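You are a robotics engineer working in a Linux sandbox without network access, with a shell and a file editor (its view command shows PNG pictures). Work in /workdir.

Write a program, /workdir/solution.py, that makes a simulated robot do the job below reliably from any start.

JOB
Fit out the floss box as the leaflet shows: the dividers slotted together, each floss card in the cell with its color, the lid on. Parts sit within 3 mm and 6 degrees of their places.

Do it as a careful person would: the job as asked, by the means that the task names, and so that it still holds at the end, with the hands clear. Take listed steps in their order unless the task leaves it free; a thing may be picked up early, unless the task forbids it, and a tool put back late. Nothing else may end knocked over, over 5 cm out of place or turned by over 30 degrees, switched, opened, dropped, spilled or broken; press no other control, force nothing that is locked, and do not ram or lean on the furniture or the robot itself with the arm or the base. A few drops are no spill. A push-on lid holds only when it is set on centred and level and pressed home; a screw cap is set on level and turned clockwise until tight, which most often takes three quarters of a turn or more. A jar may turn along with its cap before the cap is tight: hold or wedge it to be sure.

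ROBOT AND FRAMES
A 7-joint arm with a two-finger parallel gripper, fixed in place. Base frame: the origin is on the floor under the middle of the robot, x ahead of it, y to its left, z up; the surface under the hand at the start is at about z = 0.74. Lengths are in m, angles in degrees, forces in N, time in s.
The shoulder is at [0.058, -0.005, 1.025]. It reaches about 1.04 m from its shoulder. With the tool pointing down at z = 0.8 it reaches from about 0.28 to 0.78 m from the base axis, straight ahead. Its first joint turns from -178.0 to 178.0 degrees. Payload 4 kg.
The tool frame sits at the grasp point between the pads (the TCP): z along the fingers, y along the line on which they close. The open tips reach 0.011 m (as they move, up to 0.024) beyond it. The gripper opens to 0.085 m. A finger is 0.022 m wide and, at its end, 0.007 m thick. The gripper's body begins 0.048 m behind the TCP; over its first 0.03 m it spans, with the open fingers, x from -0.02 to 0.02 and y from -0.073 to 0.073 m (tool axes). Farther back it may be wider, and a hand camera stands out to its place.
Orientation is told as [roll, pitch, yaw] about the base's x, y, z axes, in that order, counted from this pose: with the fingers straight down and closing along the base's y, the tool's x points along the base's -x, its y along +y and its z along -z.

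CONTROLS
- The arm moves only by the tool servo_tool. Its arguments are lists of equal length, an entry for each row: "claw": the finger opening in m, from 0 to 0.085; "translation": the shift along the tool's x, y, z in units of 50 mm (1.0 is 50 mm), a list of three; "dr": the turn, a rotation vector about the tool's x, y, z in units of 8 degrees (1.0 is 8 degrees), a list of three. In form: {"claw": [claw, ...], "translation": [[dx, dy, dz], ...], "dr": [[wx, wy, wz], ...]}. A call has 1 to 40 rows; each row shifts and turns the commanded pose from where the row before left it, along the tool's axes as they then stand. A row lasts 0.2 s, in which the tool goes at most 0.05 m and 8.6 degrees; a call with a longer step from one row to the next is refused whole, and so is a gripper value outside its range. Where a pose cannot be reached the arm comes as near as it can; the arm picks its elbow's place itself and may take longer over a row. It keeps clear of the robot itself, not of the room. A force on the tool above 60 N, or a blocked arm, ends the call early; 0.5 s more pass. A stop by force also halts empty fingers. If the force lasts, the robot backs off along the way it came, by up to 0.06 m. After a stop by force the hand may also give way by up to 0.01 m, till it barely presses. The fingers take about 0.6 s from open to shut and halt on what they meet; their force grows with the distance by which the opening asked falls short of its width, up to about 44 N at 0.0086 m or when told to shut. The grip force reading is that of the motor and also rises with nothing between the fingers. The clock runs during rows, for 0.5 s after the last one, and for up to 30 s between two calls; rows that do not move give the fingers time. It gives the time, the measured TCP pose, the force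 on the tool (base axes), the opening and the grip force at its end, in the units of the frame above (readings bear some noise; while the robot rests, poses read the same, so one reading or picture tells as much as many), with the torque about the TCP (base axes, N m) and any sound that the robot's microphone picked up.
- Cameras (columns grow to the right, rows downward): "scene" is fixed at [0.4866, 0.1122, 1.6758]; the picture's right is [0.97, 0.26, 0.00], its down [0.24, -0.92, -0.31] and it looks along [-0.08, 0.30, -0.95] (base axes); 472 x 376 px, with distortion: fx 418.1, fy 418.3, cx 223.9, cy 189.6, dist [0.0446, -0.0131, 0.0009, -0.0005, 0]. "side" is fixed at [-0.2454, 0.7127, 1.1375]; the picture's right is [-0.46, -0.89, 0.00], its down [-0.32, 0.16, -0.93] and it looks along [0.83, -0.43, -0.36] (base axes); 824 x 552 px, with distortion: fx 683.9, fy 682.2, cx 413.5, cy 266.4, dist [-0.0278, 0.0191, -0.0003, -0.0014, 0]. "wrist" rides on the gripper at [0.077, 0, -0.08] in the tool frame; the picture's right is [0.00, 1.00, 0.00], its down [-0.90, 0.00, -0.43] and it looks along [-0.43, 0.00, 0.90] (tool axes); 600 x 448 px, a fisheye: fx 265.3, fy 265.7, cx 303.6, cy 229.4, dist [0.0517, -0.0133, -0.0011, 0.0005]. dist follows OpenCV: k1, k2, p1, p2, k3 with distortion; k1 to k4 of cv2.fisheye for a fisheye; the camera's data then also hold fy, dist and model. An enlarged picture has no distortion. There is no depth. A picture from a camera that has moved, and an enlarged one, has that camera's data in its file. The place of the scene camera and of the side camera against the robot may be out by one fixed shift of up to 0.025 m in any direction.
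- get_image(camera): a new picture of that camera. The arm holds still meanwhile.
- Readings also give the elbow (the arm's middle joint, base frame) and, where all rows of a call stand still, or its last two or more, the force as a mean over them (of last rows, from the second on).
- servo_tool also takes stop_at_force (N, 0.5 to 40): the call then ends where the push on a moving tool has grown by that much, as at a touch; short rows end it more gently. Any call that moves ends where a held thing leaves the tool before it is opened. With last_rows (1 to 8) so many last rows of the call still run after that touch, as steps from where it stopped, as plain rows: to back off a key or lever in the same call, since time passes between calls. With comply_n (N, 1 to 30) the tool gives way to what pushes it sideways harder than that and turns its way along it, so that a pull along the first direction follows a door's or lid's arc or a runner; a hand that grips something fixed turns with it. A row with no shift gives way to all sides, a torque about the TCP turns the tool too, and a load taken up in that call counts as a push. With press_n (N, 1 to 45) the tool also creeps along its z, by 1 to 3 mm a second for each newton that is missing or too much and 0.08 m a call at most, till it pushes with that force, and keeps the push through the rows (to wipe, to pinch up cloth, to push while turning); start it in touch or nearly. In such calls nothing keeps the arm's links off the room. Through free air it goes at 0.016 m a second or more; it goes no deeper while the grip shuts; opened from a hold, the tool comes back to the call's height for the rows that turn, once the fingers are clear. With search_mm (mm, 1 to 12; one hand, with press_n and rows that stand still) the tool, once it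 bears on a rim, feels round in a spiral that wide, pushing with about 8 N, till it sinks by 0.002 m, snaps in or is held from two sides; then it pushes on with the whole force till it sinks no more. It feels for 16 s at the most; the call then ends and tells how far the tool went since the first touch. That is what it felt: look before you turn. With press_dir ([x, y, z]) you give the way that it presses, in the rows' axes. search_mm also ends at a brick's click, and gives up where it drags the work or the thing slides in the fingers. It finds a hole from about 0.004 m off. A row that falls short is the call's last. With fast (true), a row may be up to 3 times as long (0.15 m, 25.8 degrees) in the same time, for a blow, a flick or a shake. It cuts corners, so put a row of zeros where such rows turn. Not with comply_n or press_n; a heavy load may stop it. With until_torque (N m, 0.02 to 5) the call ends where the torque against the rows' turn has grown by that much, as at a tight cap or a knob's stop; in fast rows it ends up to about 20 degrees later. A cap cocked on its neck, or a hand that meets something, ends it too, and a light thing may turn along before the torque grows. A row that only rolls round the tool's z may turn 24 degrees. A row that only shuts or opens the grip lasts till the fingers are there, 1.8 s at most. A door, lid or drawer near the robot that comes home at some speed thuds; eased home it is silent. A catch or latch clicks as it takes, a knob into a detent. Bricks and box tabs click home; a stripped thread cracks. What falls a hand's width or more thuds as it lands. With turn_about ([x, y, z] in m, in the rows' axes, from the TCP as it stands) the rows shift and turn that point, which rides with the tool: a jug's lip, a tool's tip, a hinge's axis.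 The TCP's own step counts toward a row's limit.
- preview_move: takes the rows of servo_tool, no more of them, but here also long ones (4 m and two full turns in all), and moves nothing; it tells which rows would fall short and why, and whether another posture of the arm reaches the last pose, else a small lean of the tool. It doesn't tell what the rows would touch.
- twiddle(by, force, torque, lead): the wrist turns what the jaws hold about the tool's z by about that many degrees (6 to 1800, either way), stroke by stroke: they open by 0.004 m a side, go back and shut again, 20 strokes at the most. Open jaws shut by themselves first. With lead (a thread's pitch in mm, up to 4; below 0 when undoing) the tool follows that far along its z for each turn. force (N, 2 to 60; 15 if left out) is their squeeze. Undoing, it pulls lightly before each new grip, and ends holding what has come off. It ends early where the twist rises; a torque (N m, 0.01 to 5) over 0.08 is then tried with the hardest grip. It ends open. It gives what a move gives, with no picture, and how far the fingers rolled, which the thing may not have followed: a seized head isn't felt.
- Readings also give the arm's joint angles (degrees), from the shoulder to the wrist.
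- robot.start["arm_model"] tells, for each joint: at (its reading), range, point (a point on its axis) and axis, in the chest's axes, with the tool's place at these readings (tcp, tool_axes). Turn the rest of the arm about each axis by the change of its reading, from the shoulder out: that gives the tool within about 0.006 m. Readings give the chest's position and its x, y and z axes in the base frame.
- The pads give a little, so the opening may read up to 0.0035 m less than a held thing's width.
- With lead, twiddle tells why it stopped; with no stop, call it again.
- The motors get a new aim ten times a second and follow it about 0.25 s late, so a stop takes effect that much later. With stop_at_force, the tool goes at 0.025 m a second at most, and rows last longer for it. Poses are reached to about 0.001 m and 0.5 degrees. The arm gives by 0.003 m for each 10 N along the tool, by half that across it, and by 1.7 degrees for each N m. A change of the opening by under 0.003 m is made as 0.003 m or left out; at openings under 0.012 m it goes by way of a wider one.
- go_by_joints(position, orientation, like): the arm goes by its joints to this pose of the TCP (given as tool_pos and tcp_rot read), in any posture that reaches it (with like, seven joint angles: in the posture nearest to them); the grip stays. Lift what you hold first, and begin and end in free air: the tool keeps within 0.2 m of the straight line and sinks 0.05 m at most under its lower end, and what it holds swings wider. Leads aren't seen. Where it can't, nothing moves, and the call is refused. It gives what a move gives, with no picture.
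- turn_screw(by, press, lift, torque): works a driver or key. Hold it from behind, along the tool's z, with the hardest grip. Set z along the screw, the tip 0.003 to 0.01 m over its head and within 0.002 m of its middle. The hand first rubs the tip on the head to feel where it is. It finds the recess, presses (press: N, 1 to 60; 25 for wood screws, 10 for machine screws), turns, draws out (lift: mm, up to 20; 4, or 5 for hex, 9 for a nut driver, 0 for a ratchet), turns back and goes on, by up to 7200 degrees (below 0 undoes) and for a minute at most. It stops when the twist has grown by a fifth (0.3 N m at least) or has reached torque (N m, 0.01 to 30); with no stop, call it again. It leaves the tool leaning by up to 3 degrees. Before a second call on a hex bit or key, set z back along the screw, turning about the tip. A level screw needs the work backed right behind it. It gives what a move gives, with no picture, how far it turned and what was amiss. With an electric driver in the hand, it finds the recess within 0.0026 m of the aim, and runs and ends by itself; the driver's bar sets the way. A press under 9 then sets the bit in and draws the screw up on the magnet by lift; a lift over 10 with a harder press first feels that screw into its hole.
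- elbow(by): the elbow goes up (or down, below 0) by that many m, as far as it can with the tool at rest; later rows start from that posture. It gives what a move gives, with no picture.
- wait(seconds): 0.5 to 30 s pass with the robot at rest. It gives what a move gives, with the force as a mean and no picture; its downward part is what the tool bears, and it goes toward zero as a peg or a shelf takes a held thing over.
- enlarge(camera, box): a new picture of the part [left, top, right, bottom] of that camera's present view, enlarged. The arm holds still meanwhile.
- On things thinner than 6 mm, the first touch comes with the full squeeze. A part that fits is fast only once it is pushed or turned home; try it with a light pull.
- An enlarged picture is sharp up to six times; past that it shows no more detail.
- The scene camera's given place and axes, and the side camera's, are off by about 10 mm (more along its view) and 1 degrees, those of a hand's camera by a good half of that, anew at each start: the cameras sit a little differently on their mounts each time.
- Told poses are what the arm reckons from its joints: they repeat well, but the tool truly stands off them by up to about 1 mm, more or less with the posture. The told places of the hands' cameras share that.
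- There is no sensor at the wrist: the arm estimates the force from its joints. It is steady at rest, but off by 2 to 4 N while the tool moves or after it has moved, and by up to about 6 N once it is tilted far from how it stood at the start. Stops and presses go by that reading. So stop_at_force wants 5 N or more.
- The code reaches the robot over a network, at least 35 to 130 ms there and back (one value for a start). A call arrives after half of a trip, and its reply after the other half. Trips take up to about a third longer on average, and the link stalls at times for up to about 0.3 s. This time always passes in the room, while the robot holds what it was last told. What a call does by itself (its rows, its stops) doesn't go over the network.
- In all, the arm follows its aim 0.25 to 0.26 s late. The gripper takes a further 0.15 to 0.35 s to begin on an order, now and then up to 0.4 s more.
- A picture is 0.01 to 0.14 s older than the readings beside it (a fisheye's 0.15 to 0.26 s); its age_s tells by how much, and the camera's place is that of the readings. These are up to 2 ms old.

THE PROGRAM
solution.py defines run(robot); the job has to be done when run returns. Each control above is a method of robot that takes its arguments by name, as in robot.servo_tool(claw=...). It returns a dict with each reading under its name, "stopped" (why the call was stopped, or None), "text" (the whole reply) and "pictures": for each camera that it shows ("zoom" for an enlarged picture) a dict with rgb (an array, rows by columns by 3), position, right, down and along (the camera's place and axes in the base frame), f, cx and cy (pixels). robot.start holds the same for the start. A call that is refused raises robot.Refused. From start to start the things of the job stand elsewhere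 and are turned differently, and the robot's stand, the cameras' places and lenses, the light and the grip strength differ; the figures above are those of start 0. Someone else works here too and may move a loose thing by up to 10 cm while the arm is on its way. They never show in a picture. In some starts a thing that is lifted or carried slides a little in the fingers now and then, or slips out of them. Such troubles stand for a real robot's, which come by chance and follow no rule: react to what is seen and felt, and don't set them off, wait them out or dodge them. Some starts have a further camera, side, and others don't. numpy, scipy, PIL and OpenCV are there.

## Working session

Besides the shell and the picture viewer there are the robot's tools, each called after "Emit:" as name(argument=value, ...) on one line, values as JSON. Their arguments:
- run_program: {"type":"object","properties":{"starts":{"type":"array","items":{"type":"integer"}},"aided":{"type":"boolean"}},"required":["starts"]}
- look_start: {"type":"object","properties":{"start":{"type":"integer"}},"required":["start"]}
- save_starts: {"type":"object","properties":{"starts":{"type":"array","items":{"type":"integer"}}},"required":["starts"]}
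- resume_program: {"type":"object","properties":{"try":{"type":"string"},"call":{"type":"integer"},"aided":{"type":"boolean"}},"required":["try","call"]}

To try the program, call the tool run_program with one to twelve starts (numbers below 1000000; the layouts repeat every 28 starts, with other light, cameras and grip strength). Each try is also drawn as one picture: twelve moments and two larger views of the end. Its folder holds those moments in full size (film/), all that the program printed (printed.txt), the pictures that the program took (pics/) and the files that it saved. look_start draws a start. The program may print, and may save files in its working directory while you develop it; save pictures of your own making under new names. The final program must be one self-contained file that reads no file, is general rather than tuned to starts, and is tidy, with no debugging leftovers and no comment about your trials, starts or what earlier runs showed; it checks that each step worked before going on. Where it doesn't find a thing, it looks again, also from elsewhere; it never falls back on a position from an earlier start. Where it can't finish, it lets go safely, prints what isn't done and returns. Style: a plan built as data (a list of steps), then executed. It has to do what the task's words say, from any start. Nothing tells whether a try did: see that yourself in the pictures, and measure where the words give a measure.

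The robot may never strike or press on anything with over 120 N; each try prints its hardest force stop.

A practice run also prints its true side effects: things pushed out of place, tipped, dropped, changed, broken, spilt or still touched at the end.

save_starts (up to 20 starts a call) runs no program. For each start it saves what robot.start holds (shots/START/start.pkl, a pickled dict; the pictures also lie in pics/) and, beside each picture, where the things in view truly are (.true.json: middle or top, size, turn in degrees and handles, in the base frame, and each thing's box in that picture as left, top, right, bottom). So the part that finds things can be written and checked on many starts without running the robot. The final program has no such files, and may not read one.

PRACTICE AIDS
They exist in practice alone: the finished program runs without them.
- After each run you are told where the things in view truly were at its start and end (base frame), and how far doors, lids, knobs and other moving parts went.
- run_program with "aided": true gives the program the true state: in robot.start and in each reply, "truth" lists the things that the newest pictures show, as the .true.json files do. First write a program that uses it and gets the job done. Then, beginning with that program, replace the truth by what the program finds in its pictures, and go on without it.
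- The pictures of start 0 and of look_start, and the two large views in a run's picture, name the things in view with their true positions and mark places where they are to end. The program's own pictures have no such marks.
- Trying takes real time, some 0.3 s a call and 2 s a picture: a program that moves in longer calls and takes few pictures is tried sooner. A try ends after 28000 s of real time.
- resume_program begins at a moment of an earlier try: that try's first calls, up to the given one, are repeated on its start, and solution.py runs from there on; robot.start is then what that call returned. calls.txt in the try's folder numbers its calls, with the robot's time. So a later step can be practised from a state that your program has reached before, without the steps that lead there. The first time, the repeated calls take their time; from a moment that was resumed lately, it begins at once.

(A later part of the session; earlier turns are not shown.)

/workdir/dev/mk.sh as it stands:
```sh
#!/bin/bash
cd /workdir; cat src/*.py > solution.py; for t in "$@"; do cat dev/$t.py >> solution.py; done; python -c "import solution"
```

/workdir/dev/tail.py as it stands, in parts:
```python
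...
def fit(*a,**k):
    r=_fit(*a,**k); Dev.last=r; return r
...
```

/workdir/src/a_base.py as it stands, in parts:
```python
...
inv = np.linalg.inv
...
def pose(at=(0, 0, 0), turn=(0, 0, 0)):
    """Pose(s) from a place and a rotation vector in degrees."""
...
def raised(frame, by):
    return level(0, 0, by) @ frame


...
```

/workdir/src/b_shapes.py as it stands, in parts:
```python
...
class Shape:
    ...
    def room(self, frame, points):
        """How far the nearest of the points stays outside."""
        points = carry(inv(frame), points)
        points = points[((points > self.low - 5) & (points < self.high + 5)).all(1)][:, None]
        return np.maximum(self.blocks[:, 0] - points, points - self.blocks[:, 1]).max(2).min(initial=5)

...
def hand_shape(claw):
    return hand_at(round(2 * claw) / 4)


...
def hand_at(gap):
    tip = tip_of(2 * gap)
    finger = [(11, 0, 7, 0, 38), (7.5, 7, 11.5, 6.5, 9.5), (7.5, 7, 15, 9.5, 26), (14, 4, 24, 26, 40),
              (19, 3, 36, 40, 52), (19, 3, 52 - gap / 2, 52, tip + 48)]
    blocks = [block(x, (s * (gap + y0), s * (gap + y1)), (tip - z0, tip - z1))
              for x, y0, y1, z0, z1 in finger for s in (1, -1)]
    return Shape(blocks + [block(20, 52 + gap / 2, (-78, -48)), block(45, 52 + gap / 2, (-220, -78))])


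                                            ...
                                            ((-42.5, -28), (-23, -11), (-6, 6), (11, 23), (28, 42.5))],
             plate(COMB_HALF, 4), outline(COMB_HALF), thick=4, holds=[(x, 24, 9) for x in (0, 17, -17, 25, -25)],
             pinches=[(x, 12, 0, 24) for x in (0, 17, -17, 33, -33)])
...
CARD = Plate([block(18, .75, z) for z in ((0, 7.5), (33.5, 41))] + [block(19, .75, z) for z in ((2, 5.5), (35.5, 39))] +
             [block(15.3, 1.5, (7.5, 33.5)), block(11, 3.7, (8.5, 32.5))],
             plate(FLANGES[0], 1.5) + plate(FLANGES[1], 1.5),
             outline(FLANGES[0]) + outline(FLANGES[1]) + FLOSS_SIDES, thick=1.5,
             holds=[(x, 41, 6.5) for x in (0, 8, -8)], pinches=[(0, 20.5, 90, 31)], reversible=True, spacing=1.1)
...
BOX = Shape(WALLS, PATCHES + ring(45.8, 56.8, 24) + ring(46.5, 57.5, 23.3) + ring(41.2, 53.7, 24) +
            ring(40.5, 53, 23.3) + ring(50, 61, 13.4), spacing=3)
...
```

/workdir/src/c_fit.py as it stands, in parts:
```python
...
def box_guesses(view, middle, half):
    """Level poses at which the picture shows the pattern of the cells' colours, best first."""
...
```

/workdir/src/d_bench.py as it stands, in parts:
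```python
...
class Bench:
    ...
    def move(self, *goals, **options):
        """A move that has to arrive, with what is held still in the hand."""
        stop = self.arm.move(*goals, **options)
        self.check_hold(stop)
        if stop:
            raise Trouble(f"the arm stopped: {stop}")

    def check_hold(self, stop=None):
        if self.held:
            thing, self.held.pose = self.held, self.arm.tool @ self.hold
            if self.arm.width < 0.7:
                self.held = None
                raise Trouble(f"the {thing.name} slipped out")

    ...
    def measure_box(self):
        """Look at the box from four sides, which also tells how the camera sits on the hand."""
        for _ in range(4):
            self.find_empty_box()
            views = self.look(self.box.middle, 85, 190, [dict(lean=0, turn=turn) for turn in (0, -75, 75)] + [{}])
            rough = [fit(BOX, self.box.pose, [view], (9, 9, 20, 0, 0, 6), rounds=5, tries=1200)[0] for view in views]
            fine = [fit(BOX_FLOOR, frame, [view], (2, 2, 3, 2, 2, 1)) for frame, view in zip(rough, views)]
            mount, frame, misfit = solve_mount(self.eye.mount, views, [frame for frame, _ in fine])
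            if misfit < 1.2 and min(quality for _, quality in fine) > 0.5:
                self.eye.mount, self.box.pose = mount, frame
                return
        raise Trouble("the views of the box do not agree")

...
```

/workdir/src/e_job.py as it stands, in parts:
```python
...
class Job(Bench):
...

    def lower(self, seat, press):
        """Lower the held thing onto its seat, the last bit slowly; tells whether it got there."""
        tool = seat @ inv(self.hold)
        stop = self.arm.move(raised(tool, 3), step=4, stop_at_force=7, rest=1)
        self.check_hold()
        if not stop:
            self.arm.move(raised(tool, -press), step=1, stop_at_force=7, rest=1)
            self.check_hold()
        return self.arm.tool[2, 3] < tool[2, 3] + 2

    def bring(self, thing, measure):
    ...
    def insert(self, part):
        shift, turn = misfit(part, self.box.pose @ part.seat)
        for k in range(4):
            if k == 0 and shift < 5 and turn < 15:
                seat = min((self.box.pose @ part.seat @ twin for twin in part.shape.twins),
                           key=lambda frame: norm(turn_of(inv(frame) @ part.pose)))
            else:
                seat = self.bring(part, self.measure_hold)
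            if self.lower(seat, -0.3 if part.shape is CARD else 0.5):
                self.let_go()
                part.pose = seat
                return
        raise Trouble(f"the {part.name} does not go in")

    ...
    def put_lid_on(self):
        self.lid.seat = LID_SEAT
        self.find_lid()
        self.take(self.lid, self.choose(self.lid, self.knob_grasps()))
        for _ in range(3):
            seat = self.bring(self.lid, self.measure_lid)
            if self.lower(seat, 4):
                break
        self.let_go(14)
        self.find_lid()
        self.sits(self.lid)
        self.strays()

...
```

View /workdir/start0/pics/000_side.png

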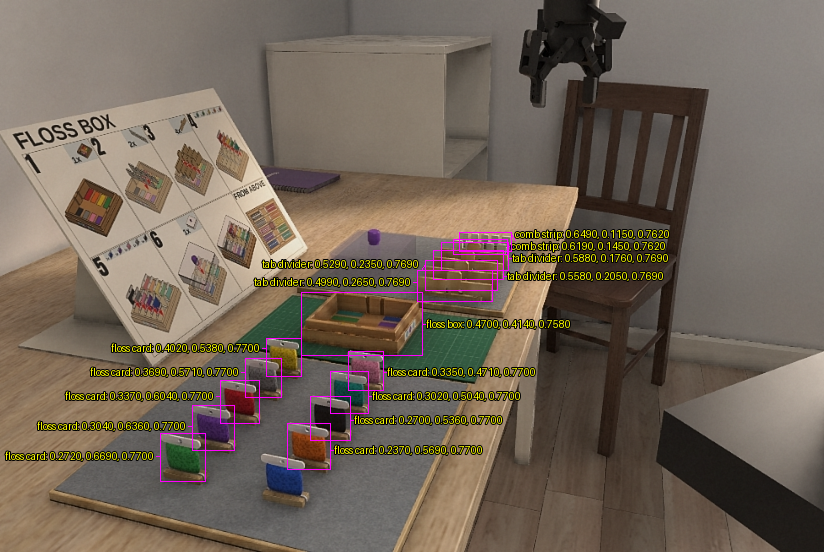

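```bash
cd /workdir && ls runs && ls runs/014_start7 | head -80 | tr '\n' ' ' && cat dev/x2.py dev/x1.py dev/t15.py && sed -n 1,80p runs/014_start7/log.txt
```

```text
002_start1
004_start0
005_start0
006_start0
007_start0
008_start0
009_start0
009_start1
009_start5
009_start7
010_start0
010_start1
010_start10
010_start15
010_start18
010_start9
011_start2
011_start3
012_start10
012_start13
012_start17
012_start2
012_start22
012_start25
012_start3
012_start4
012_start5
012_start6
012_start7
012_start8
013_start7
014_start7
015_start7
016_start7
017_start5
017_start7
018_start7
calls.txt film film.png log.txt pics printed.txt s0.pkl s104.pkl s120.pkl s136.pkl s24.pkl s40.pkl s56.pkl s72.pkl s88.pkl solution.py v1.pkl v10.pkl v11.pkl v12.pkl v13.pkl v14.pkl v15.pkl v16.pkl v17.pkl v18.pkl v19.pkl v2.pkl v20.pkl v21.pkl v22.pkl v23.pkl v24.pkl v25.pkl v26.pkl v27.pkl v28.pkl v29.pkl v3.pkl v30.pkl v31.pkl v32.pkl v33.pkl v34.pkl v35.pkl v36.pkl v37.pkl v38.pkl v39.pkl v4.pkl v40.pkl v41.pkl v42.pkl v43.pkl v44.pkl v45.pkl v46.pkl v5.pkl v6.pkl v7.pkl v8.pkl v9.pkl def run(robot):
    j=resumed(robot,7,'014_start7/s136.pkl'); part=j.parts[6]; a=j.arm
    j.travel(raised(a.aim,20))
    for target in (4,5.5,8,13):
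        a.grip(0); a.move(rest=3); w=[]
        a.move(raised(a.aim,2),claw=target,rest=0); w.append((a.reading['time'],a.width))
        for k in range(2): r=robot.wait(seconds=0.5); w.append((r['time'],r['gripper_width']*1000))
        print(target,[(round(t-w[0][0],1),round(x,1)) for t,x in w])
    def tilt():
        j.eye.zoom(part.middle,80); t=min((x for x in Dev.truth if x['name']=='floss card'),key=lambda x:norm(np.multiply(x['centre'],1000)-part.middle)); return t['tilt']
    for depth,w0,w1 in [(6.5,0,0),(6.5,0,5.5),(6.5,6,6),(5,0,5.5),(5,14,14),(4,0,5.5),(4,17,17),(8,0,0),(8,6,6),(5.7,0,5.5),(5.7,12,12)]:
        j.locate(part)
        while tilt()>2:
            g=j.choose(part,face_grasps(CARD,part.pose)); j.take(part,g); j.insert(part); j.locate(part)
        grip=pose((0,0,41))@DOWN@pose((0,0,depth-tip_of(w1)))
        T=j.handy(CARD,j.box.pose@level(-17,32.5,0,90),inv(grip),0)@grip
        j.move(raised(T,20),claw=w0,rest=5); j.move(raised(T,3),step=5); j.move(T,step=2); e=(inv(T)@a.tool)[:3,3]; a.grip(w1); w=a.width; a.move(raised(T,30),step=4)
        print(depth,w0,w1,round(w,1),e,'tilt',tilt())
def run(robot):
    j=resumed(robot,7,'014_start7/s136.pkl'); part=j.parts[6]; a=j.arm; out={}
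    for k in range(48):
        h=(-0.3,0.5,1.2,2.2)[k%4]
        try:
            j.locate(part)
            g=j.choose(part,face_grasps(CARD,part.pose)); j.take(part,g)
            seat=j.handy(CARD,j.box.pose@part.seat,j.hold,0); T=seat@inv(j.hold)
            j.move(raised(T,4),step=3); j.move(raised(T,h),step=1.5); z=a.tool[2,3]-T[2,3]
            j.let_go(); part.pose=seat; j.locate(part)
            m=misfit(part,j.box.pose@part.seat); out.setdefault(h,[]).append(f'{z:.1f}:{m[0]:.1f}/{m[1]:.0f}')
        except Trouble as e: print(e); break
    for h in out: print(h,*out[h])
exec(open('/workdir/dev/lib.py').read())
cal=pickle.load(open('dev/cal.pkl','rb'))
for s in S12:
    if s==3: continue
    d=loadrun(s); M,Bx=cal[s]; z=Bx[2,3]+1.6
    Vs=[loadview(d['d'+k],M) for k in '01']; D=np.array([x['centre'] for x in d['truth'] if x['name'] in('comb strip','tab divider')])*1000
    felt=colour_at(grid(level(*D.mean(0)[:2]+40,z,45),(80,100,0),10,[np.eye(4)])[:,:3,3],Vs); o=[]
    for name,sh in(('comb strip',COMB),('tab divider',DIVIDER)):
        t=[x for x in d['truth'] if x['name']==name][-1]; T,q=fit(sh,level(*np.multiply(t['centre'][:2],1000),z,45),Vs,(2,2,1,0,0,2))
        for zz in (24,17):
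            c=colour_at(carry(T,np.array([(x,0,zz) for x in(-35,-17,17,35)],float)),Vs); o.append(f"{c.astype(int)} {(c/felt)/(c/felt).mean()}")
    print(s,felt.astype(int),*o)
===== find the box and the parts call 0 cpu 0
    move c1 t6.5 [ 304.1  240.6 1000.6] [ 17.6 -17.6   0.    0.3] e[-0.1 -0.2 -0.3] w85.0 F[2.5, -0.9, 0.9]  
  view 1 call 2
    move c3 t9.0 [407.8 351.5 861.7] [-0.1 -0.  -0.   0. ] e[-0.4  0.1 -0.2] w85.0 F[0.5, -0.7, 0.3]  
  view 2 call 4
    move c5 t12.6 [400.6 390.7 861.9] [  0.1   0.3   0.  -78.1] e[-0. -0. -0.] w85.0 F[0.8, -1.3, -0.4]  
  view 3 call 6
    move c7 t18.1 [447.8 348.1 862.1] [ 0.1 -0.1  0.  78.6] e[-0.3 -0.5  0.2] w85.0 F[0.6, -0.4, 0.4]  
  view 4 call 8
    move c9 t22.5 [378.9 321.7 838.8] [ 18.  -17.4   0.    0.1] e[-0.6 -0.2  0.6] w85.0 F[1.5, -0.7, 0.7]  
  view 5 call 10
 box [434.8 378.6 748.5] y-44.7 t0.0 ERR[-0.2  0.6  0. ] ty-45.0 tt0 mount [  3.3  -1.3 -13.4] [ 0.1 -0.3 -0.6]
    move c11 t26.8 [ 333.9  273.2 1016.3] [ 17.9 -17.5   0.    0.3] e[-0.4 -0.6 -0.5] w85.0 F[0.7, 0.4, -1.6]  
  view 6 call 12
    move c13 t30.6 [335.7 444.6 960.9] [22.2 19.5  0.  14.6] e[-0.7 -0.9 -0.2] w85.0 F[0.8, -0.8, -0.6]  
  view 7 call 14
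    move c15 t34.8 [147.  514.5 961.4] [  4.  -29.3   0.  -14.4] e[-0.9 -1.2 -0.1] w85.0 F[0.7, 0.1, 0.3]  
  view 8 call 16
    move c17 t41.2 [574.1  91.  960.4] [29.6 -3.3  0.  14.7] e[-0.9 -0.8 -0.7] w85.0 F[0.5, -0.1, -0.1]  
  view 9 call 18
    move c19 t45.5 [499.4 278.1 960.7] [-19.  -22.5  -0.  -14.6] e[-0.7 -0.4 -0.8] w85.0 F[0.9, -1.1, 1.2]  
  view 10 call 20
 part comb strip [584.1 109.3 750. ] y-134.8 t0.0 ERR[ 0.1  0.3 -0. ] ty45.0 tt0
 part comb strip [613.9  79.5 749.8] y-134.7 t0.0 ERR[ 0.9 -0.5 -0.2] ty45.0 tt0
 part tab divider [552.9 140.1 749.8] y-134.6 t0.0 ERR[-0.1  0.1 -0.2] ty-45.0 tt0
 part tab divider [523.1 169.6 749.7] y-134.6 t0.0 ERR[ 0.1 -0.4 -0.3] ty-45.0 tt0
 part tab divider [493.3 199.1 749.6] y-134.6 t0.0 ERR[ 0.3 -0.9 -0.4] ty-45.0 tt0
 part tab divider [463.6 228.5 749.6] y-134.4 t0.0 ERR[-0.4 -0.5 -0.4] ty-45.0 tt0
 part red card [301.5 570.8 749.8] y-134.8 t0.0 ERR[-0.5 -0.2  0.3] ty-45.0 tt0
 part orange card [202.8 535.3 750.5] y-135.8 t0.0 ERR[ 0.8 -0.7  1. ] ty-45.0 tt0
 part yellow card [366.5 506.2 749.4] y-134.7 t0.0 ERR[-0.5  0.2 -0.1] ty-45.0 tt0
 part green card [236.3 635.6 749.8] y-135.2 t0.0 ERR[-0.7 -0.4  0.3] ty-45.0 tt0
 part teal card [267.4 471.  750. ] y-135.0 t0.0 ERR[ 0.4 -0.   0.5] ty-45.0 tt0
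 part blue card [169.6 568.3 749.8] y-135.0 t0.0 ERR none near
 part purple card [269.2 602.9 750. ] y-135.6 t0.0 ERR[ 0.2 -0.1  0.5] ty-45.0 tt0
 part pink card [299.4 439.  749.8] y-134.7 t0.0 ERR[0.4 0.  0.3] ty-45.0 tt0
 part grey card [334.2 538.2 750.1] y-135.0 t0.0 ERR[0.2 0.2 0.6] ty-45.0 tt0
 part black card [234.6 503.5 749.9] y-135.3 t0.0 ERR[ 0.6 -0.5  0.4] ty-45.0 tt0
    move c21 t54.2 [656.1 186.9 875.2] [ 26.4 -10.2   0.    7.4] e[ 0.2 -0.5 -0.2] w85.0 F[-0.5, -0.2, -0.5]  
  view 11 call 22
    move c23 t57.2 [624.1 264.9 874.6] [-11.9 -25.4  -0.   -7.4] e[-0.8 -0.3 -0.6] w85.0 F[0.8, -0.1, -0.3]  
  view 12 call 24
 lid [706.2 250.5 750. ] y45.7 t0.9 0.6785566210746765
===== comb strip 1 call 24 cpu 11
    move c25 t61.5 [584.3 109.1 820.1] [-0.   0.1  0.  33. ] e[ 0.2 -0.2 -0.8] w85.0 F[1.1, 0.3, 0.2]  
  view 13 call 26
  refit comb strip v[13] q0.95 True [584.2 109.4 750. ] y-134.6 t0.1 d[-0.2  0.   0. ][-0.1 -0.   0.2] ERR[ 0.3  0.4 -0. ] ty45.0 tt0
 sits comb strip False [310.9  89.9]
 take comb strip insert cost 0 claw 16 scoop False
    move c27 t63.5 [584.  109.2 808.3] [-0.   0.1  0.  32.9] e[-0.3 -0.1 -0.6] w15.6 F[0.8, -0.4, -0.3]  
    move c28 t65.4 [584.2 108.8 786.5] [-0.   0.1  0.  33. ] e[-0.1 -0.6 -0.4] w15.6 F[0.9, -0.7, 0.1]  
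    move c29 t66.6 [584.2 108.9 786.6] [-0.   0.1  0.  33. ] e w3.9 F[1.0, -0.5, 0.3]  
    move c30 t71.6 [441.5 385.1 814.5] [ 0.1  0.   0.  89.4] e[-0.3 -0.7 -0.4] w3.9 F[0.7, 0.8, 0.6]  
  view 14 call 31
  refit box v[14] q0.81 True [435.1 378.5 748.5] y-44.7 t0.0 d[ 0.4  0.2 -0. ][ 0. -0. -0.] ERR[0.1 0.5 0. ] ty-45.0 tt0
  view 15 call 32
  refit comb strip v[15] q0.96 True [441.4 385.3 777.9] y-44.8 t0.1 d[-0.2 -0.   0.3][-0.  -0.2  0.1] ERR[ 0.3  0.3 -0.1] ty135.0 tt0
    move c33 t73.2 [441.5 385.1 814.4] [ 0.1  0.   0.  89.9] e[-0.9 -0.3 -0.2] w3.9 F[0.3, 0.7, -0.3]  
    move c34 t75.4 [441.7 384.7 786.9] [ 0.1  0.   0.  89.9] e[-0.7 -0.7 -0.7] w3.9 F[0.1, -1.0, 0.3]  
    move c35 t77.0 [441.8 385.  785.1] [ 0.1 -0.1  0.  89.9] e[-0.6 -0.4  0.7] w3.9 F[0.3, -1.0, 1.7]  
    move c36 t78.3 [441.9 384.8 784.2] [ 0.1 -0.1  0.  89.4] e w8.2 F[1.6, -0.2, 0.1]  
    move c37 t79.8 [441.5 385.2 798.3] [ 0.1 -0.1  0.  89.3] e[-0.9 -0.2 -0.1] w8.2 F[0.0, 0.0, 0.1]  
    move c38 t80.8 [442.  384.7 804. ] [ 0.1 -0.1  0.  89.4] e[-0.4 -0.7 -0.5] w8.2 F[0.5, -0.5, -0.8]  
    move c39 t82.1 [441.7 385.  818.7] [ 0.1 -0.1  0.  89.9] e[-0.5 -0.6 -0.7] w16.0 F[0.2, -1.3, 0.3]  
  view 16 call 40
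  refit box v[16] q0.84 True [434.6 378.2 748.5] y-44.3 t0.0 d[-0.2 -0.5 -0. ][0.  0.  0.3] ERR[0.6 0.2 0. ] ty-45.0 tt0
  refit comb strip v[16] q0.93 True [441.5 384.9 748.5] y-44.3 t0.0 d[ 0.3 -0.5 -0. ][-0.  0. -0.] ERR[-0.5  0.9  0.5] ty135.0 tt0
 sits comb strip True [0.5 0. ]
===== comb strip 2 call 40 cpu 12
    move c41 t86.1 [614.  79. 820.] [ 0.2  0.1  0.  36.5] e[ 0.1 -0.5 -0.7] w16.0 F[0.8, -0.2, 0.2]  
  view 17 call 42
  refit comb strip v[17] q0.94 True [613.9  79.6 749.8] y-134.5 t0.2 d[-0.1 -0.1  0. ][-0.2 -0.   0.2] ERR[ 1.  -0.4 -0.2] ty45.0 tt0
 sits comb strip False [346.   89.8]
 take comb strip insert cost 0 claw 16 scoop False
    move c43 t87.6 [613.2  79.1 808.5] [ 0.2  0.1  0.  36.5] e[-0.9 -0.4 -0.2] w16.0 F[0.1, 0.2, 1.5]  
    move c44 t89.4 [613.3  79.2 785.9] [ 0.2  0.1  0.  36.5] e[-0.7 -0.3 -0.8] w16.0 F[-0.6, -0.8, 1.5]  
    move c45 t90.6 [613.3  79.2 786.1] [ 0.2  0.1  0.  37. ] e w3.9 F[0.0, -1.2, 1.1]  
    move c46 t95.6 [426.8 370.6 815.1] [ 0.1  0.   0.  90. ] e[-0.8 -0.5 -0.3] w3.9 F[1.0, -1.1, 0.7]  
  view 18 call 47
  refit box v[18] q0.81 True [434.4 378.1 748.5] y-44.3 t0.0 d[-0.1 -0.2  0. ][ 0. -0. -0.] ERR[0.4 0.1 0. ] ty-45.0 tt0
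```

```bash
cd /workdir && python - <<'E'
import re
def sub(f,a,b):
    s=open(f).read(); assert s.count(a)==1,(f,a,s.count(a)); open(f,'w').write(s.replace(a,b))
sub('src/b_shapes.py',"(7.5, 7, 11.5, 6.5, 9.5)","(7.5, 7, 11.5, 5.5, 9.5)")
sub('src/b_shapes.py',"holds=[(x, 24, 9) for x","holds=[(x, 24, 7.5) for x")
sub('src/d_bench.py',"""            rough = [fit(BOX, self.box.pose, [view], (9, 9, 20, 0, 0, 6), rounds=5, tries=1200)[0] for view in views]
""","""            rough = [fit(BOX, box_guesses(view, self.box.pose[:3, 3], 90)[0][1], [view], (5, 5, 20, 0, 0, 5),
                         rounds=5, tries=1200)[0] for view in views]
""")
sub('src/e_job.py',"""    def lower(self, seat, press):
        \"\"\"Lower the held thing onto its seat, the last bit slowly; tells whether it got there.\"\"\"
        tool = seat @ inv(self.hold)
        stop = self.arm.move(raised(tool, 3), step=4, stop_at_force=7, rest=1)
        self.check_hold()
        if not stop:
            self.arm.move(raised(tool, -press), step=1, stop_at_force=7, rest=1)
            self.check_hold()
        return self.arm.tool[2, 3] < tool[2, 3] + 2
""","""    def lower(self, place):
        \"\"\"Lower the held thing to a place, but only so far that the fingers can open; tells whether it got there.\"\"\"
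        tool = place @ inv(self.hold)
        cloud, hand = self.cloud(tool[:3, 3], 90), hand_shape(max(13, self.arm.width + 4))
        tool = raised(tool, next((h for h in np.arange(0.6, 8, 0.2) if hand.room(raised(tool, h), cloud) > 0.6), 8))
        for height, step in ((3, 4), (0, 1)):
            stop = self.arm.move(raised(tool, height), step=step, stop_at_force=7, rest=1)
            self.check_hold()
            if stop:
                break
        return self.arm.tool[2, 3] < tool[2, 3] + 1.5
""")
sub('src/e_job.py',"if self.lower(seat, -0.3 if part.shape is CARD else 0.5):","if self.lower(seat):")
sub('src/e_job.py',"""            if self.lower(seat, 4):
                break
""","""            if self.lower(raised(seat, 4)):
                self.arm.move(raised(seat, -4) @ inv(self.hold), step=1, stop_at_force=14)
                break
""")
E
dev/mk.sh tail
```

```text
(no output)
```

Emit:
run_program(starts=[7,5], aided=true)

```text
start 7: the program ran to its end; ended at 281 s after 165 calls; force stops 0; side effects: none; picture: runs/019_start7/film.png
truly, at the start (base frame, m): floss box middle [0.435, 0.378, 0.758], turned -45.0 degrees; comb strip middle [0.584, 0.109, 0.762], turned 45.0 degrees; comb strip middle [0.613, 0.08, 0.762], turned 45.0 degrees; tab divider middle [0.464, 0.229, 0.769], turned -45.0 degrees; tab divider middle [0.493, 0.2, 0.769], turned -45.0 degrees; tab divider middle [0.523, 0.17, 0.769], turned -45.0 degrees; tab divider middle [0.553, 0.14, 0.769], turned -45.0 degrees; floss card middle [0.302, 0.571, 0.77], turned -45.0 degrees; floss card middle [0.202, 0.536, 0.77], turned -45.0 degrees; floss card middle [0.367, 0.506, 0.77], turned -45.0 degrees; floss card middle [0.237, 0.636, 0.77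], turned -45.0 degrees; floss card middle [0.267, 0.471, 0.77], turned -45.0 degrees; floss card middle [0.234, 0.504, 0.77], turned -45.0 degrees; floss card middle [0.334, 0.538, 0.77], turned -45.0 degrees; floss card middle [0.299, 0.439, 0.77], turned -45.0 degrees; floss card middle [0.269, 0.603, 0.77], turned -45.0 degrees
truly, at the end (base frame, m): floss box middle [0.435, 0.378, 0.758], turned -45.0 degrees; comb strip middle [0.442, 0.386, 0.76], turned 135.0 degrees; comb strip middle [0.428, 0.372, 0.76], turned 135.0 degrees; tab divider middle [0.417, 0.397, 0.768], turned -45.0 degrees; tab divider middle [0.429, 0.385, 0.767], turned -45.0 degrees; tab divider middle [0.441, 0.373, 0.767], turned -45.0 degrees; tab divider middle [0.453, 0.36, 0.767], turned -45.0 degrees; floss card middle [0.432, 0.427, 0.769], turned -45.0 degrees; floss card middle [0.444, 0.415, 0.769], turned -45.0 degrees; floss card middle [0.367, 0.506, 0.77], turned -45.0 degrees; floss card middle [0.237, 0.636, 0.77], turned -45.0 degrees; floss card middle [0.267, 0.471, 0.77], turned -45.0 degrees; floss card middle [0.234, 0.504, 0.77], turned -45.0 degrees; floss card middle [0.334, 0.538, 0.77], turned -45.0 degrees; floss card middle [0.299, 0.439, 0.77], turned -45.0 degrees; floss card middle [0.269, 0.603, 0.77], turned -45.0 degrees
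Stopped at 'orange card': there is no room to take the orange card. Not done: orange card, yellow card, green card, teal card, blue card, purple card, pink card, grey card, black card, check of the contents, lid

start 5: the program ran to its end; ended at 117 s after 60 calls; force stops 0; side effects: none; picture: runs/019_start5/film.png
truly, at the start (base frame, m): floss box middle [0.541, 0.343, 0.758], turned -45.0 degrees; comb strip middle [0.687, 0.07, 0.762], turned 44.0 degrees; comb strip middle [0.717, 0.04, 0.762], turned 44.0 degrees; tab divider middle [0.568, 0.191, 0.769], turned -46.0 degrees; tab divider middle [0.597, 0.161, 0.769], turned -46.0 degrees; tab divider middle [0.627, 0.131, 0.769], turned -46.0 degrees; tab divider middle [0.656, 0.101, 0.769], turned -46.0 degrees; floss card middle [0.408, 0.533, 0.77], turned -45.0 degrees; floss card middle [0.308, 0.498, 0.77], turned -45.0 degrees; floss card middle [0.473, 0.468, 0.77], turned -45.0 degrees; floss card middle [0.343, 0.598, 0.77], turned -45.0 degrees; floss card middle [0.373, 0.433, 0.77], turned -45.0 degrees; floss card middle [0.34, 0.466, 0.77], turned -45.0 degrees; floss card middle [0.44, 0.5, 0.77], turned -45.0 degrees; floss card middle [0.406, 0.401, 0.77], turned -45.0 degrees; floss card middle [0.375, 0.565, 0.77], turned -45.0 degrees
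truly, at the end (base frame, m): floss box middle [0.541, 0.342, 0.758], turned -45.0 degrees; comb strip middle [0.548, 0.349, 0.76], turned -45.0 degrees; comb strip middle [0.635, 0.183, 0.77], turned 1.0 degrees; tab divider middle [0.568, 0.192, 0.769], turned -46.0 degrees; tab divider middle [0.597, 0.162, 0.769], turned -45.0 degrees; tab divider middle [0.627, 0.132, 0.769], turned -46.0 degrees; tab divider middle [0.656, 0.102, 0.769], turned -46.0 degrees; floss card middle [0.408, 0.533, 0.77], turned -45.0 degrees; floss card middle [0.308, 0.498, 0.77], turned -45.0 degrees; floss card middle [0.473, 0.468, 0.77], turned -45.0 degrees; floss card middle [0.343, 0.598, 0.77], turned -45.0 degrees; floss card middle [0.373, 0.433, 0.77], turned -45.0 degrees; floss card middle [0.34, 0.466, 0.77], turned -45.0 degrees; floss card middle [0.44, 0.5, 0.77], turned -45.0 degrees; floss card middle [0.406, 0.401, 0.77], turned -45.0 degrees; floss card middle [0.375, 0.565, 0.77], turned -45.0 degrees
Stopped at 'comb strip 2': the comb strip is not to be seen. Not done: comb strip 2, tab divider 1, tab divider 2, tab divider 3, tab divider 4, red card, orange card, yellow card, green card, teal card, blue card, purple card, pink card, grey card, black card, check of the contents, lid
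```

```bash
cd /workdir; sed -n '/===== red card/,$p' runs/019_start7/log.txt | cut -c1-170; sed -n '/===== comb strip 2/,$p' runs/019_start5/log.txt | cut -c1-200
```

```text
===== red card call 124 cpu 33
    move c125 t220.0 [301.5 570.4 842.1] [ -0.1  -0.1  -0.  -23.1] e[-0.2 -0.4 -0.5] w16.0 F[2.1, -1.6, -1.3]  
  view 42 call 126
  refit red card v[42] q0.93 True [301.7 571.  750.4] y-135.1 t0.1 d[-0.1 -0.1  0. ][-0.1 -0.   0.7] ERR[-0.2 -0.1  0.9] ty-45.0 tt0
 sits red card False [196.5   0.3]
 take red card insert cost 0 claw 16 scoop False
    move c127 t221.6 [301.8 570.9 830.4] [ -0.1  -0.1  -0.  -22.6] e[-0.   0.1 -0.2] w16.0 F[0.3, -1.1, 0.5]  
    move c128 t223.4 [301.8 570.8 808.6] [ -0.1  -0.1  -0.  -22.6] e[-0.  -0.1 -0. ] w16.0 F[0.5, 0.5, -1.4]  
    move c129 t224.6 [301.9 570.7 808.5] [ -0.1  -0.1  -0.  -22.6] e w1.6 F[0.5, 0.5, -1.5]  
    move c130 t228.2 [434.1 425.7 851.1] [ 0.1  0.1  0.  -3.9] e[ 0.2  0.2 -0.2] w1.6 F[0.3, -0.4, -1.8]  
  view 43 call 131
  refit box v[43] q0.69 True [435.1 378.6 749. ] y-44.9 t0.0 d[-0.1  0.1  0. ][-0.  -0.  -0.1] ERR[0.1 0.6 0.5] ty-45.0 tt0
  view 44 call 132
  refit red card v[44] q0.93 True [433.9 425.8 792.8] y-134.8 t0.3 d[ 0.1 -0.  -0. ][-0.  -0.2 -0. ] ERR[-0.  -0.2  0.3] ty-45.0 tt0
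    move c133 t230.0 [434.1 425.6 851. ] [ 0.1  0.1  0.  -3.9] e[ 0.3  0.1 -0.3] w1.6 F[0.2, -0.4, -1.9]  
    move c134 t233.0 [434.3 424.8 810.3] [ 0.1  0.1  0.  -3.8] e[ 0.5 -0.7 -0.6] w1.6 F[0.2, 0.4, 0.7]  
    move c135 t234.5 [434.5 424.9 806.8] [ 0.1  0.1  0.  -3.8] e[ 0.7 -0.6 -1.1] w1.6 F[0.4, -0.6, -0.3]  
    move c136 t235.8 [434.3 425.1 807.1] [ 0.3 -0.3  0.  -3.8] e w6.2 F[1.6, -1.3, -0.5]  
    move c137 t237.2 [434.5 426.  823.9] [ 0.2 -0.4  0.  -3.9] e[0.7 0.6 0. ] w6.2 F[1.4, -0.7, -0.6]  
    move c138 t238.5 [433.9 425.6 841.3] [ 0.1  0.1  0.  -3.9] e[-0.  0.  0.] w16.4 F[0.5, -0.2, 0.5]  
  view 45 call 139
  refit box v[45] q0.67 True [434.9 378.5 749. ] y-44.7 t0.0 d[-0.1 -0.1 -0. ][ 0.  -0.   0.2] ERR[-0.1  0.5  0.5] ty-45.0 tt0
  refit red card v[45] q0.95 True [434.  425.7 749. ] y-134.7 t0.7 d[-0.4  0.1  0. ][-0.7 -0.   0. ] ERR[0.2 0.5 0.5] ty-45.0 tt0
 sits red card True [0.5 0.7]
===== orange card call 139 cpu 34
    move c140 t241.6 [202.4 535.3 842.4] [  0.1   0.1   0.  -31.2] e[ 0.4 -0.8 -0.3] w16.4 F[0.8, -1.2, -1.8]  
  view 46 call 141
  refit orange card v[46] q0.96 True [202.1 536.5 750.4] y-135.1 t0.1 d[-0.3 -0.2  0. ][-0.1  0.   0.9] ERR[0.1 0.5 0.9] ty-45.0 tt0
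 sits orange card False [272.9   0.4]
 take orange card insert cost 0 claw 16 scoop False
    move c142 t243.3 [202.6 536.4 831.1] [  0.    0.1   0.  -30.3] e[0.4 0.  0.4] w16.4 F[0.9, -0.7, 0.0]  
    move c143 t245.1 [202.3 536.8 808.6] [  0.1   0.2   0.  -30.3] e[ 0.1  0.4 -0.1] w16.4 F[0.9, 0.5, 0.6]  
    move c144 t246.5 [202.3 536.7 808.4] [  0.    0.1   0.  -30.3] e w1.6 F[0.8, 0.5, 0.6]  
    move c145 t250.3 [446.1 413.9 854.2] [ 0.   0.1  0.  -2.4] e[ 0.4  0.4 -0.1] w1.6 F[1.1, -0.3, 0.4]  
  view 47 call 146
  refit box v[47] q0.66 True [435.1 378.4 749. ] y-44.7 t0.0 d[0.2 0.  0. ][ 0.  -0.   0.1] ERR[0.1 0.4 0.5] ty-45.0 tt0
  view 48 call 147
  refit orange card v[48] q0.91 True [445.9 413.9 796.6] y-135.0 t0.1 d[0.  0.  0.6][-0.  0. -0.] ERR[-0.  -0.1  1.1] ty-45.0 tt0
    move c148 t252.2 [445.9 413.9 852.8] [-0.   0.1  0.  -1.9] e[ 0.   0.4 -0.8] w1.6 F[1.5, -0.9, -0.4]  
    move c149 t255.2 [445.8 412.9 812.9] [-0.   0.1  0.  -1.9] e[-0.1 -0.6  0.7] w1.6 F[1.2, -1.4, 1.0]  
    move c150 t256.6 [446.1 412.9 809.6] [-0.   0.1  0.  -1.8] e[ 0.2 -0.6  0.4] w1.6 F[0.4, -1.0, -1.1]  
    move c151 t258.1 [446.1 412.9 809.7] [-0.   0.1  0.  -1.8] e w5.9 F[0.3, -1.0, -1.0]  
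    move c152 t259.5 [446.4 413.9 826.2] [-0.   0.1  0.  -1.9] e[0.5 0.4 1. ] w5.9 F[0.5, -0.6, -0.6]  
    move c153 t260.8 [445.9 413.5 842. ] [-0.   0.1  0.  -1.9] e[0.  0.1 0.7] w16.0 F[1.1, -0.3, 0.0]  
  view 49 call 154
  refit box v[49] q0.64 True [435.  378.6 749. ] y-44.8 t0.0 d[-0.3  0.1 -0. ][ 0.  -0.  -0.1] ERR[-0.   0.6  0.5] ty-45.0 tt0
  refit orange card v[49] q0.73 True [446.1 412.7 749.2] y-134.6 t9.0 d[0.5 0.9 0.3][ 9.  -0.   0.2] ERR[-0.2 -0.   0.5] ty-45.0 tt8
 sits orange card False [2.4 9. ]
TROUBLE there is no room to take the orange card
    move c155 t264.6 [445.9 413.5 841.8] [-0.   0.1  0.  -1.9] e w19.9 F[1.0, -0.3, 0.1]  
    move c156 t266.0 [446.  413.4 858.7] [ 0.1  0.1  0.  -1.9] e[ 0.1 -0.1  1.1] w19.9 F[0.1, -1.0, 0.7]  
    move c157 t267.4 [446.4 412.4 843.6] [-0.   0.1  0.  -1.8] e[ 0.3 -0.3  0.1] w19.9 F[1.3, -1.6, -0.9]  
  view 50 call 158
  refit box v[50] q0.66 True [435.2 378.4 749. ] y-44.8 t0.0 d[ 0.3 -0.1  0. ][ 0. -0.  0.] ERR[0.2 0.4 0.5] ty-45.0 tt0
  refit orange card v[50] q0.76 True [446.3 412.3 749.3] y-134.7 t9.3 d[0.  0.1 0. ][ 0.3 -0.  -0.1] ERR[-0.  -0.3  0.5] ty-45.0 tt8
 sits orange card False [2.4 9.3]
TROUBLE there is no room to take the orange card
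    move c159 t271.2 [446.5 412.5 843.7] [-0.   0.1  0.  -1.8] e w24.2 F[1.3, -1.5, -0.8]  
    move c160 t272.7 [446.5 412.5 859.8] [ 0.1  0.1  0.  -1.8] e[ 0.2 -0.   0.2] w24.2 F[0.6, -0.9, -0.3]  
    move c161 t274.0 [445.6 412.4 843.8] [-0.   0.1  0.  -1.8] e[-0.7  0.1  0.3] w24.2 F[0.9, -1.0, 0.0]  
  view 51 call 162
  refit box v[51] q0.66 True [435.1 378.5 749. ] y-44.8 t0.0 d[-0.1  0.1 -0. ][ 0. -0. -0.] ERR[0.1 0.5 0.5] ty-45.0 tt0
  refit orange card v[51] q0.70 True [446.6 412.1 749.4] y-134.7 t10.1 d[0.1 0.5 0. ][ 0.7 -0.   0. ] ERR[ 0.1 -0.4  0.5] ty-45.0 tt8
 sits orange card False [ 2.2 10.1]
TROUBLE there is no room to take the orange card
    move c163 t277.7 [445.7 412.5 844. ] [-0.   0.1  0.  -1.8] e w28.1 F[0.9, -1.0, 0.0]  
    move c164 t279.1 [446.4 412.6 859.7] [ 0.1  0.1  0.  -1.8] e[0.4 0.2 0. ] w28.1 F[0.4, -1.4, -0.8]  
TROUBLE there is no room to take the orange card
    move c165 t280.6 [446.3 412.  919.9] [-0.   0.1  0.  -1.8] e[ 0.3 -0.4  0.2] w28.1 F[1.1, -1.0, -0.5]  
END cpu 43
===== comb strip 2 call 39 cpu 14
    move c40 t91.3 [716.   40.3 826. ] [-0.1 -0.1 -0.  40.1] e[ 0.5 -0.4  2.1] w15.9 F[-0.4, 1.2, -2.0]  
  view 17 call 41
  refit comb strip v[17] q0.88 True [715.8  41.2 749.5] y-135.8 t0.4 d[-0.6 -0.3  0. ][-0.4 -0.  -0.1] ERR[-0.2  1.2 -0.5] ty44.0 tt0
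 sits comb strip False [346.4  89.6]
 take comb strip insert cost 0 claw 16 scoop False
    move c42 t92.9 [715.8  40.5 812.6] [ 0.4  0.3  0.  40.1] e[-0.3 -0.5  0.7] w15.9 F[-0.3, 0.3, -1.3]  
    move c43 t94.7 [716.3  40.7 790. ] [ 0.4  0.3  0.  40.1] e[ 0.3 -0.4  0.1] w15.9 F[-0.7, 0.6, -0.6]  
    move c44 t95.9 [716.3  40.7 790.2] [ 0.4  0.3  0.  40.1] e w4.1 F[-0.7, 0.5, -0.4]  
    move c45 t100.3 [601.5 224.7 832.8] [  0.2  -0.1   0.  -35.4] e[  68.3 -110.8   14.3] w0.0 F[0.3, 1.1, -0.1] stopped in row 17: the held thing left the tool; the commanded pose is now the measured
TROUBLE the comb strip slipped out
    move c46 t101.8 [601.7 224.7 833.1] [  0.3  -0.2   0.  -35.3] e w4.1 F[0.0, 1.1, -0.4]  
    move c47 t103.4 [601.3 224.7 849. ] [  0.3  -0.2   0.  -35.3] e[-0.2  0.   0.2] w4.1 F[0.7, 1.3, -0.9]  
    move c48 t104.7 [601.7 224.6 867.1] [  0.3  -0.2   0.  -35.3] e[ 0.1 -0.2  0.3] w15.9 F[0.2, 1.1, -1.5]  
  view 18 call 49
  refit comb strip v[18] q0.24 False [601.6 225.3 792.4] y165.6 t0.4 d[ 0.1 -0.4 -0. ][ 0.6  0.  -2. ] ERR none near
TROUBLE the comb strip is not to be seen
    move c50 t106.3 [601.6 224.6 866.9] [  0.3  -0.2   0.  -35.3] e w20.0 F[0.2, 1.1, -1.5]  
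    move c51 t107.7 [600.9 224.5 882.7] [  0.3  -0.2   0.  -35.3] e[-0.7 -0.2 -0.3] w20.0 F[0.7, 0.7, -1.6]  
    move c52 t108.9 [601.7 225.  866.3] [  0.2  -0.    0.  -35.4] e[ 0.1  0.2 -0.5] w20.0 F[-0.8, 0.2, -1.3]  
  view 19 call 53
  refit comb strip v[19] q0.23 False [601.7 225.6 792.5] y165.9 t2.6 d[ 0.  -0.8  0. ][ 2.8  0.  -1.7] ERR none near
TROUBLE the comb strip is not to be seen
    move c54 t110.5 [601.7 225.  866.2] [  0.2  -0.    0.  -35.4] e w24.1 F[-0.8, 0.2, -1.3]  
    move c55 t111.9 [601.3 224.8 882.8] [  0.2  -0.    0.  -35.3] e[-0.3 -0.1  0.2] w24.1 F[0.5, 0.2, -2.4]  
    move c56 t113.1 [601.7 224.8 867.1] [  0.2  -0.    0.  -35.3] e[ 0.1 -0.   0.3] w24.1 F[-0.1, -0.7, -0.9]  
  view 20 call 57
  refit comb strip v[20] q0.22 False [602.5 224.  792.4] y166.0 t2.9 d[-1.   0.6  0. ][ 3.1 -0.  -1.6] ERR none near
TROUBLE the comb strip is not to be seen
    move c58 t114.4 [601.7 224.8 867.3] [  0.2  -0.    0.  -35.3] e w28.1 F[-0.1, -0.7, -0.9]  
    move c59 t115.8 [601.5 224.6 882.8] [  0.2  -0.    0.  -35.3] e[-0.1 -0.2 -0.2] w28.1 F[-1.1, 0.2, -1.5]  
TROUBLE the comb strip is not to be seen
    move c60 t117.2 [601.5 225.3 943.4] [  0.2  -0.    0.  -35.4] e[-0.1  0.5  0.4] w28.1 F[-1.3, 0.9, -1.9]  
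END cpu 16
```

View /workdir/runs/019_start5/film.png

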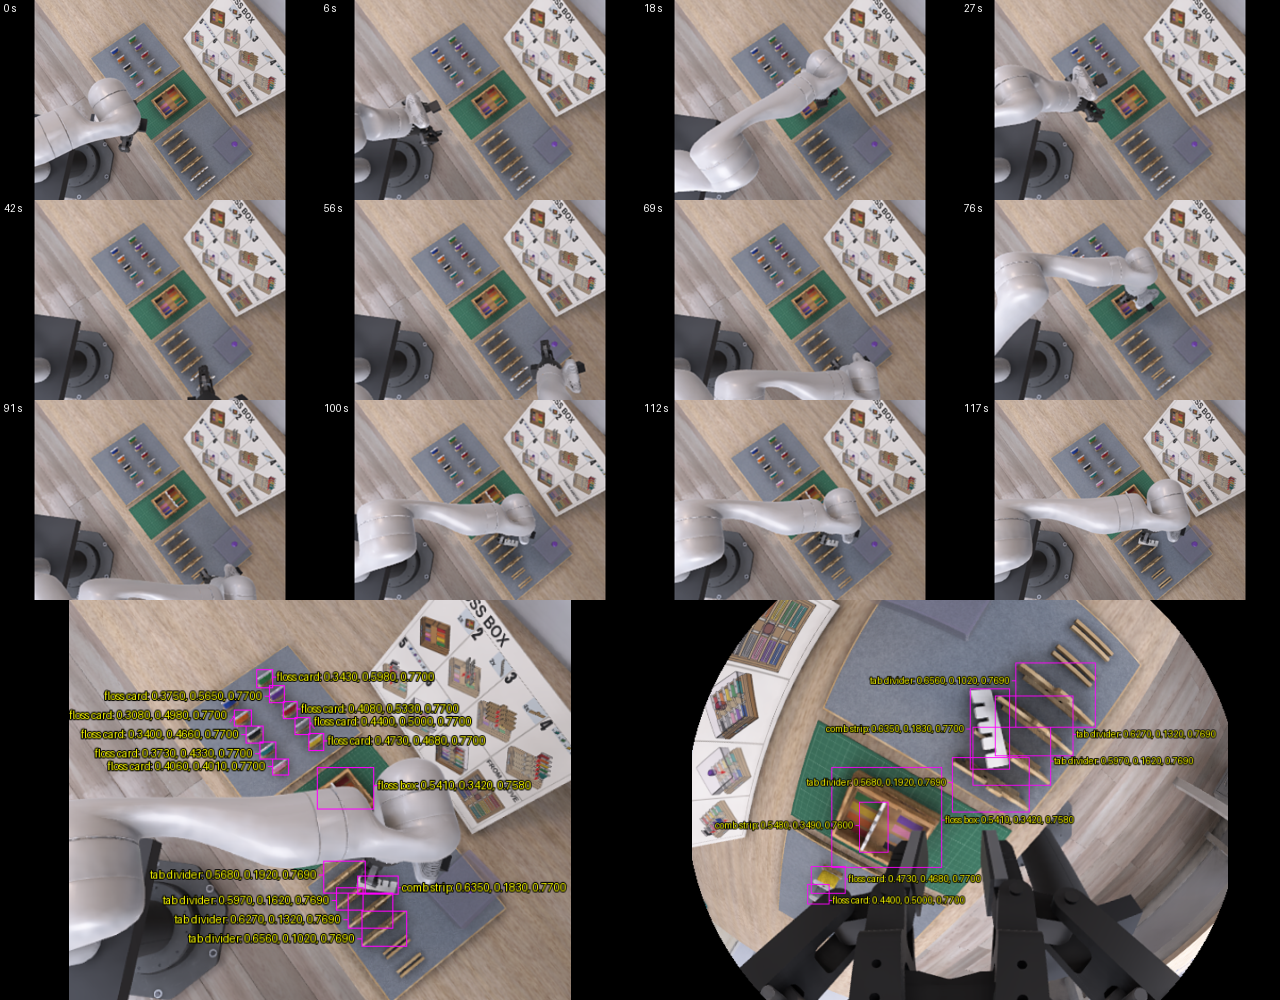

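```bash
cd /workdir && for r in 015 016 018; do echo "## $r"; cat runs/${r}_start7/printed.txt | cut -c1-250; done; head -c 1500 runs/019_start7/calls.txt; grep -n "claw" runs/019_start7/calls.txt | sed -n 100,104p | cut -c1-300
```

```text
## 015
the red card is not to be seen
-0.7 -0.0:0.3/1
0.3 -0.1:0.5/1
1.2 1.7:0.3/1
2.2 2.7:0.7/1
## 016
-0.3 0.3:0.2/1 0.3:0.9/1 0.1:0.4/1 -0.6:1.1/1 0.3:0.8/1 0.6:0.9/1 0.3:1.0/1 -0.0:0.5/1 0.6:0.2/1 -0.2:0.7/1 0.3:0.2/1 -0.0:0.4/1
0.5 0.9:0.2/1 0.1:0.2/1 -0.0:0.5/1 0.5:0.2/1 1.0:0.2/1 0.8:0.7/1 0.1:0.2/1 0.5:0.1/1 0.7:0.3/1 0.1:0.3/1 1.1:0.8/1 0.9:0.4/1
1.2 0.6:0.5/1 1.4:1.8/8 1.1:0.7/1 1.1:0.5/1 1.6:1.0/1 1.1:2.1/7 1.6:0.5/1 0.8:0.7/1 1.5:0.8/1 2.0:0.6/1 1.1:0.5/1 1.3:0.2/1
2.2 2.3:0.3/1 2.6:0.5/1 2.1:1.0/1 2.1:0.4/1 1.8:0.5/1 2.0:0.7/1 1.8:0.6/1 2.6:0.3/1 2.5:0.3/1 2.5:0.2/1 1.9:1.1/2 2.6:0.0/1
## 018
4 [(0.0, 3.9), (1.1, 3.9), (2.2, 3.9)]
5.5 [(0.0, 5.9), (1.1, 5.9), (2.2, 5.9)]
8 [(0.0, 8.2), (1.1, 8.2), (2.3, 8.2)]
13 [(0.0, 12.9), (1.1, 12.9), (2.2, 12.9)]
6.5 0 0 0.0 [-0.4  0.  -0.5] tilt 0
6.5 0 5.5 5.9 [ 0.3 -0.   0.1] tilt 7
6.5 6 6 5.5 [ 0.6 -0.   0.8] tilt 0
5 0 5.5 5.9 [ 0.2 -0.2  0.1] tilt 0
5 14 14 12.9 [-0.3  0.2  0.3] tilt 0
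4 0 5.5 5.9 [-0.5 -0.3  0.3] tilt 0
4 17 17 16.0 [ 0.  -0.1  0.4] tilt 0
8 0 0 0.0 [ 0.3  0.3 -0.3] tilt 0
8 6 6 5.9 [-0.4  0.3  0.6] tilt 0
5.7 0 5.5 5.9 [ 0.   0.3 -0.4] tilt 0
5.7 12 12 12.1 [-0.2  0.1 -0.7] tilt 0
1 6.5 s servo_tool
2 6.6 s get_image
3 9.0 s servo_tool
4 9.1 s enlarge
5 12.6 s servo_tool
6 12.7 s enlarge
7 18.2 s servo_tool
8 18.3 s enlarge
9 22.6 s servo_tool
10 22.7 s enlarge
11 27.7 s servo_tool
12 27.8 s get_image
13 31.7 s servo_tool
14 31.8 s enlarge
15 35.9 s servo_tool
16 36.0 s enlarge
17 42.6 s servo_tool
18 42.7 s enlarge
19 46.8 s servo_tool
20 46.9 s enlarge
21 55.2 s servo_tool
22 55.3 s get_image
23 59.0 s servo_tool
24 59.2 s enlarge
25 62.2 s servo_tool
26 62.3 s enlarge
27 68.3 s servo_tool
28 68.5 s enlarge
29 71.5 s servo_tool
30 71.6 s enlarge
31 81.1 s servo_tool
32 81.2 s enlarge
33 84.0 s servo_tool
34 84.2 s enlarge
35 88.6 s servo_tool
36 88.7 s enlarge
37 90.8 s servo_tool
38 92.6 s servo_tool
39 93.8 s servo_tool
40 98.9 s servo_tool
41 99.0 s enlarge
42 99.3 s enlarge
43 100.6 s servo_tool
44 102.8 s servo_tool
45 104.3 s servo_tool
46 105.6 s servo_tool
47 107.0 s servo_tool
48 108.3 s servo_tool
49 108.4 s enlarge
50 112.4 s servo_tool
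51 112.6 s enlarge
52 114.0 s servo_tool
53 115.9 s servo_tool
54 117.1 s servo_tool
55 122.2 s servo_tool
56 122.3 s enlarge
57 122.7 s enlarge
58 124.0 s servo_tool
59 126.0 s servo_tool
60 127.5 s servo_tool
61 128.8 s servo_tool
62 130.4 s servo_tool
63 131.7 s servo_tool
64 131.8 s enlarge
65 135.8 s servo_tool
66 135.9 s enlarge
67 137.4 s servo_tool
68 139.2 s servo_tool
69 140.4 s servo_tool
70 143.3 s servo_tool
71 143.5 s enlarge
72 143.8 s enlarge
73 145.1 s servo_tool
74 147.3 s servo_tool
75 14
```

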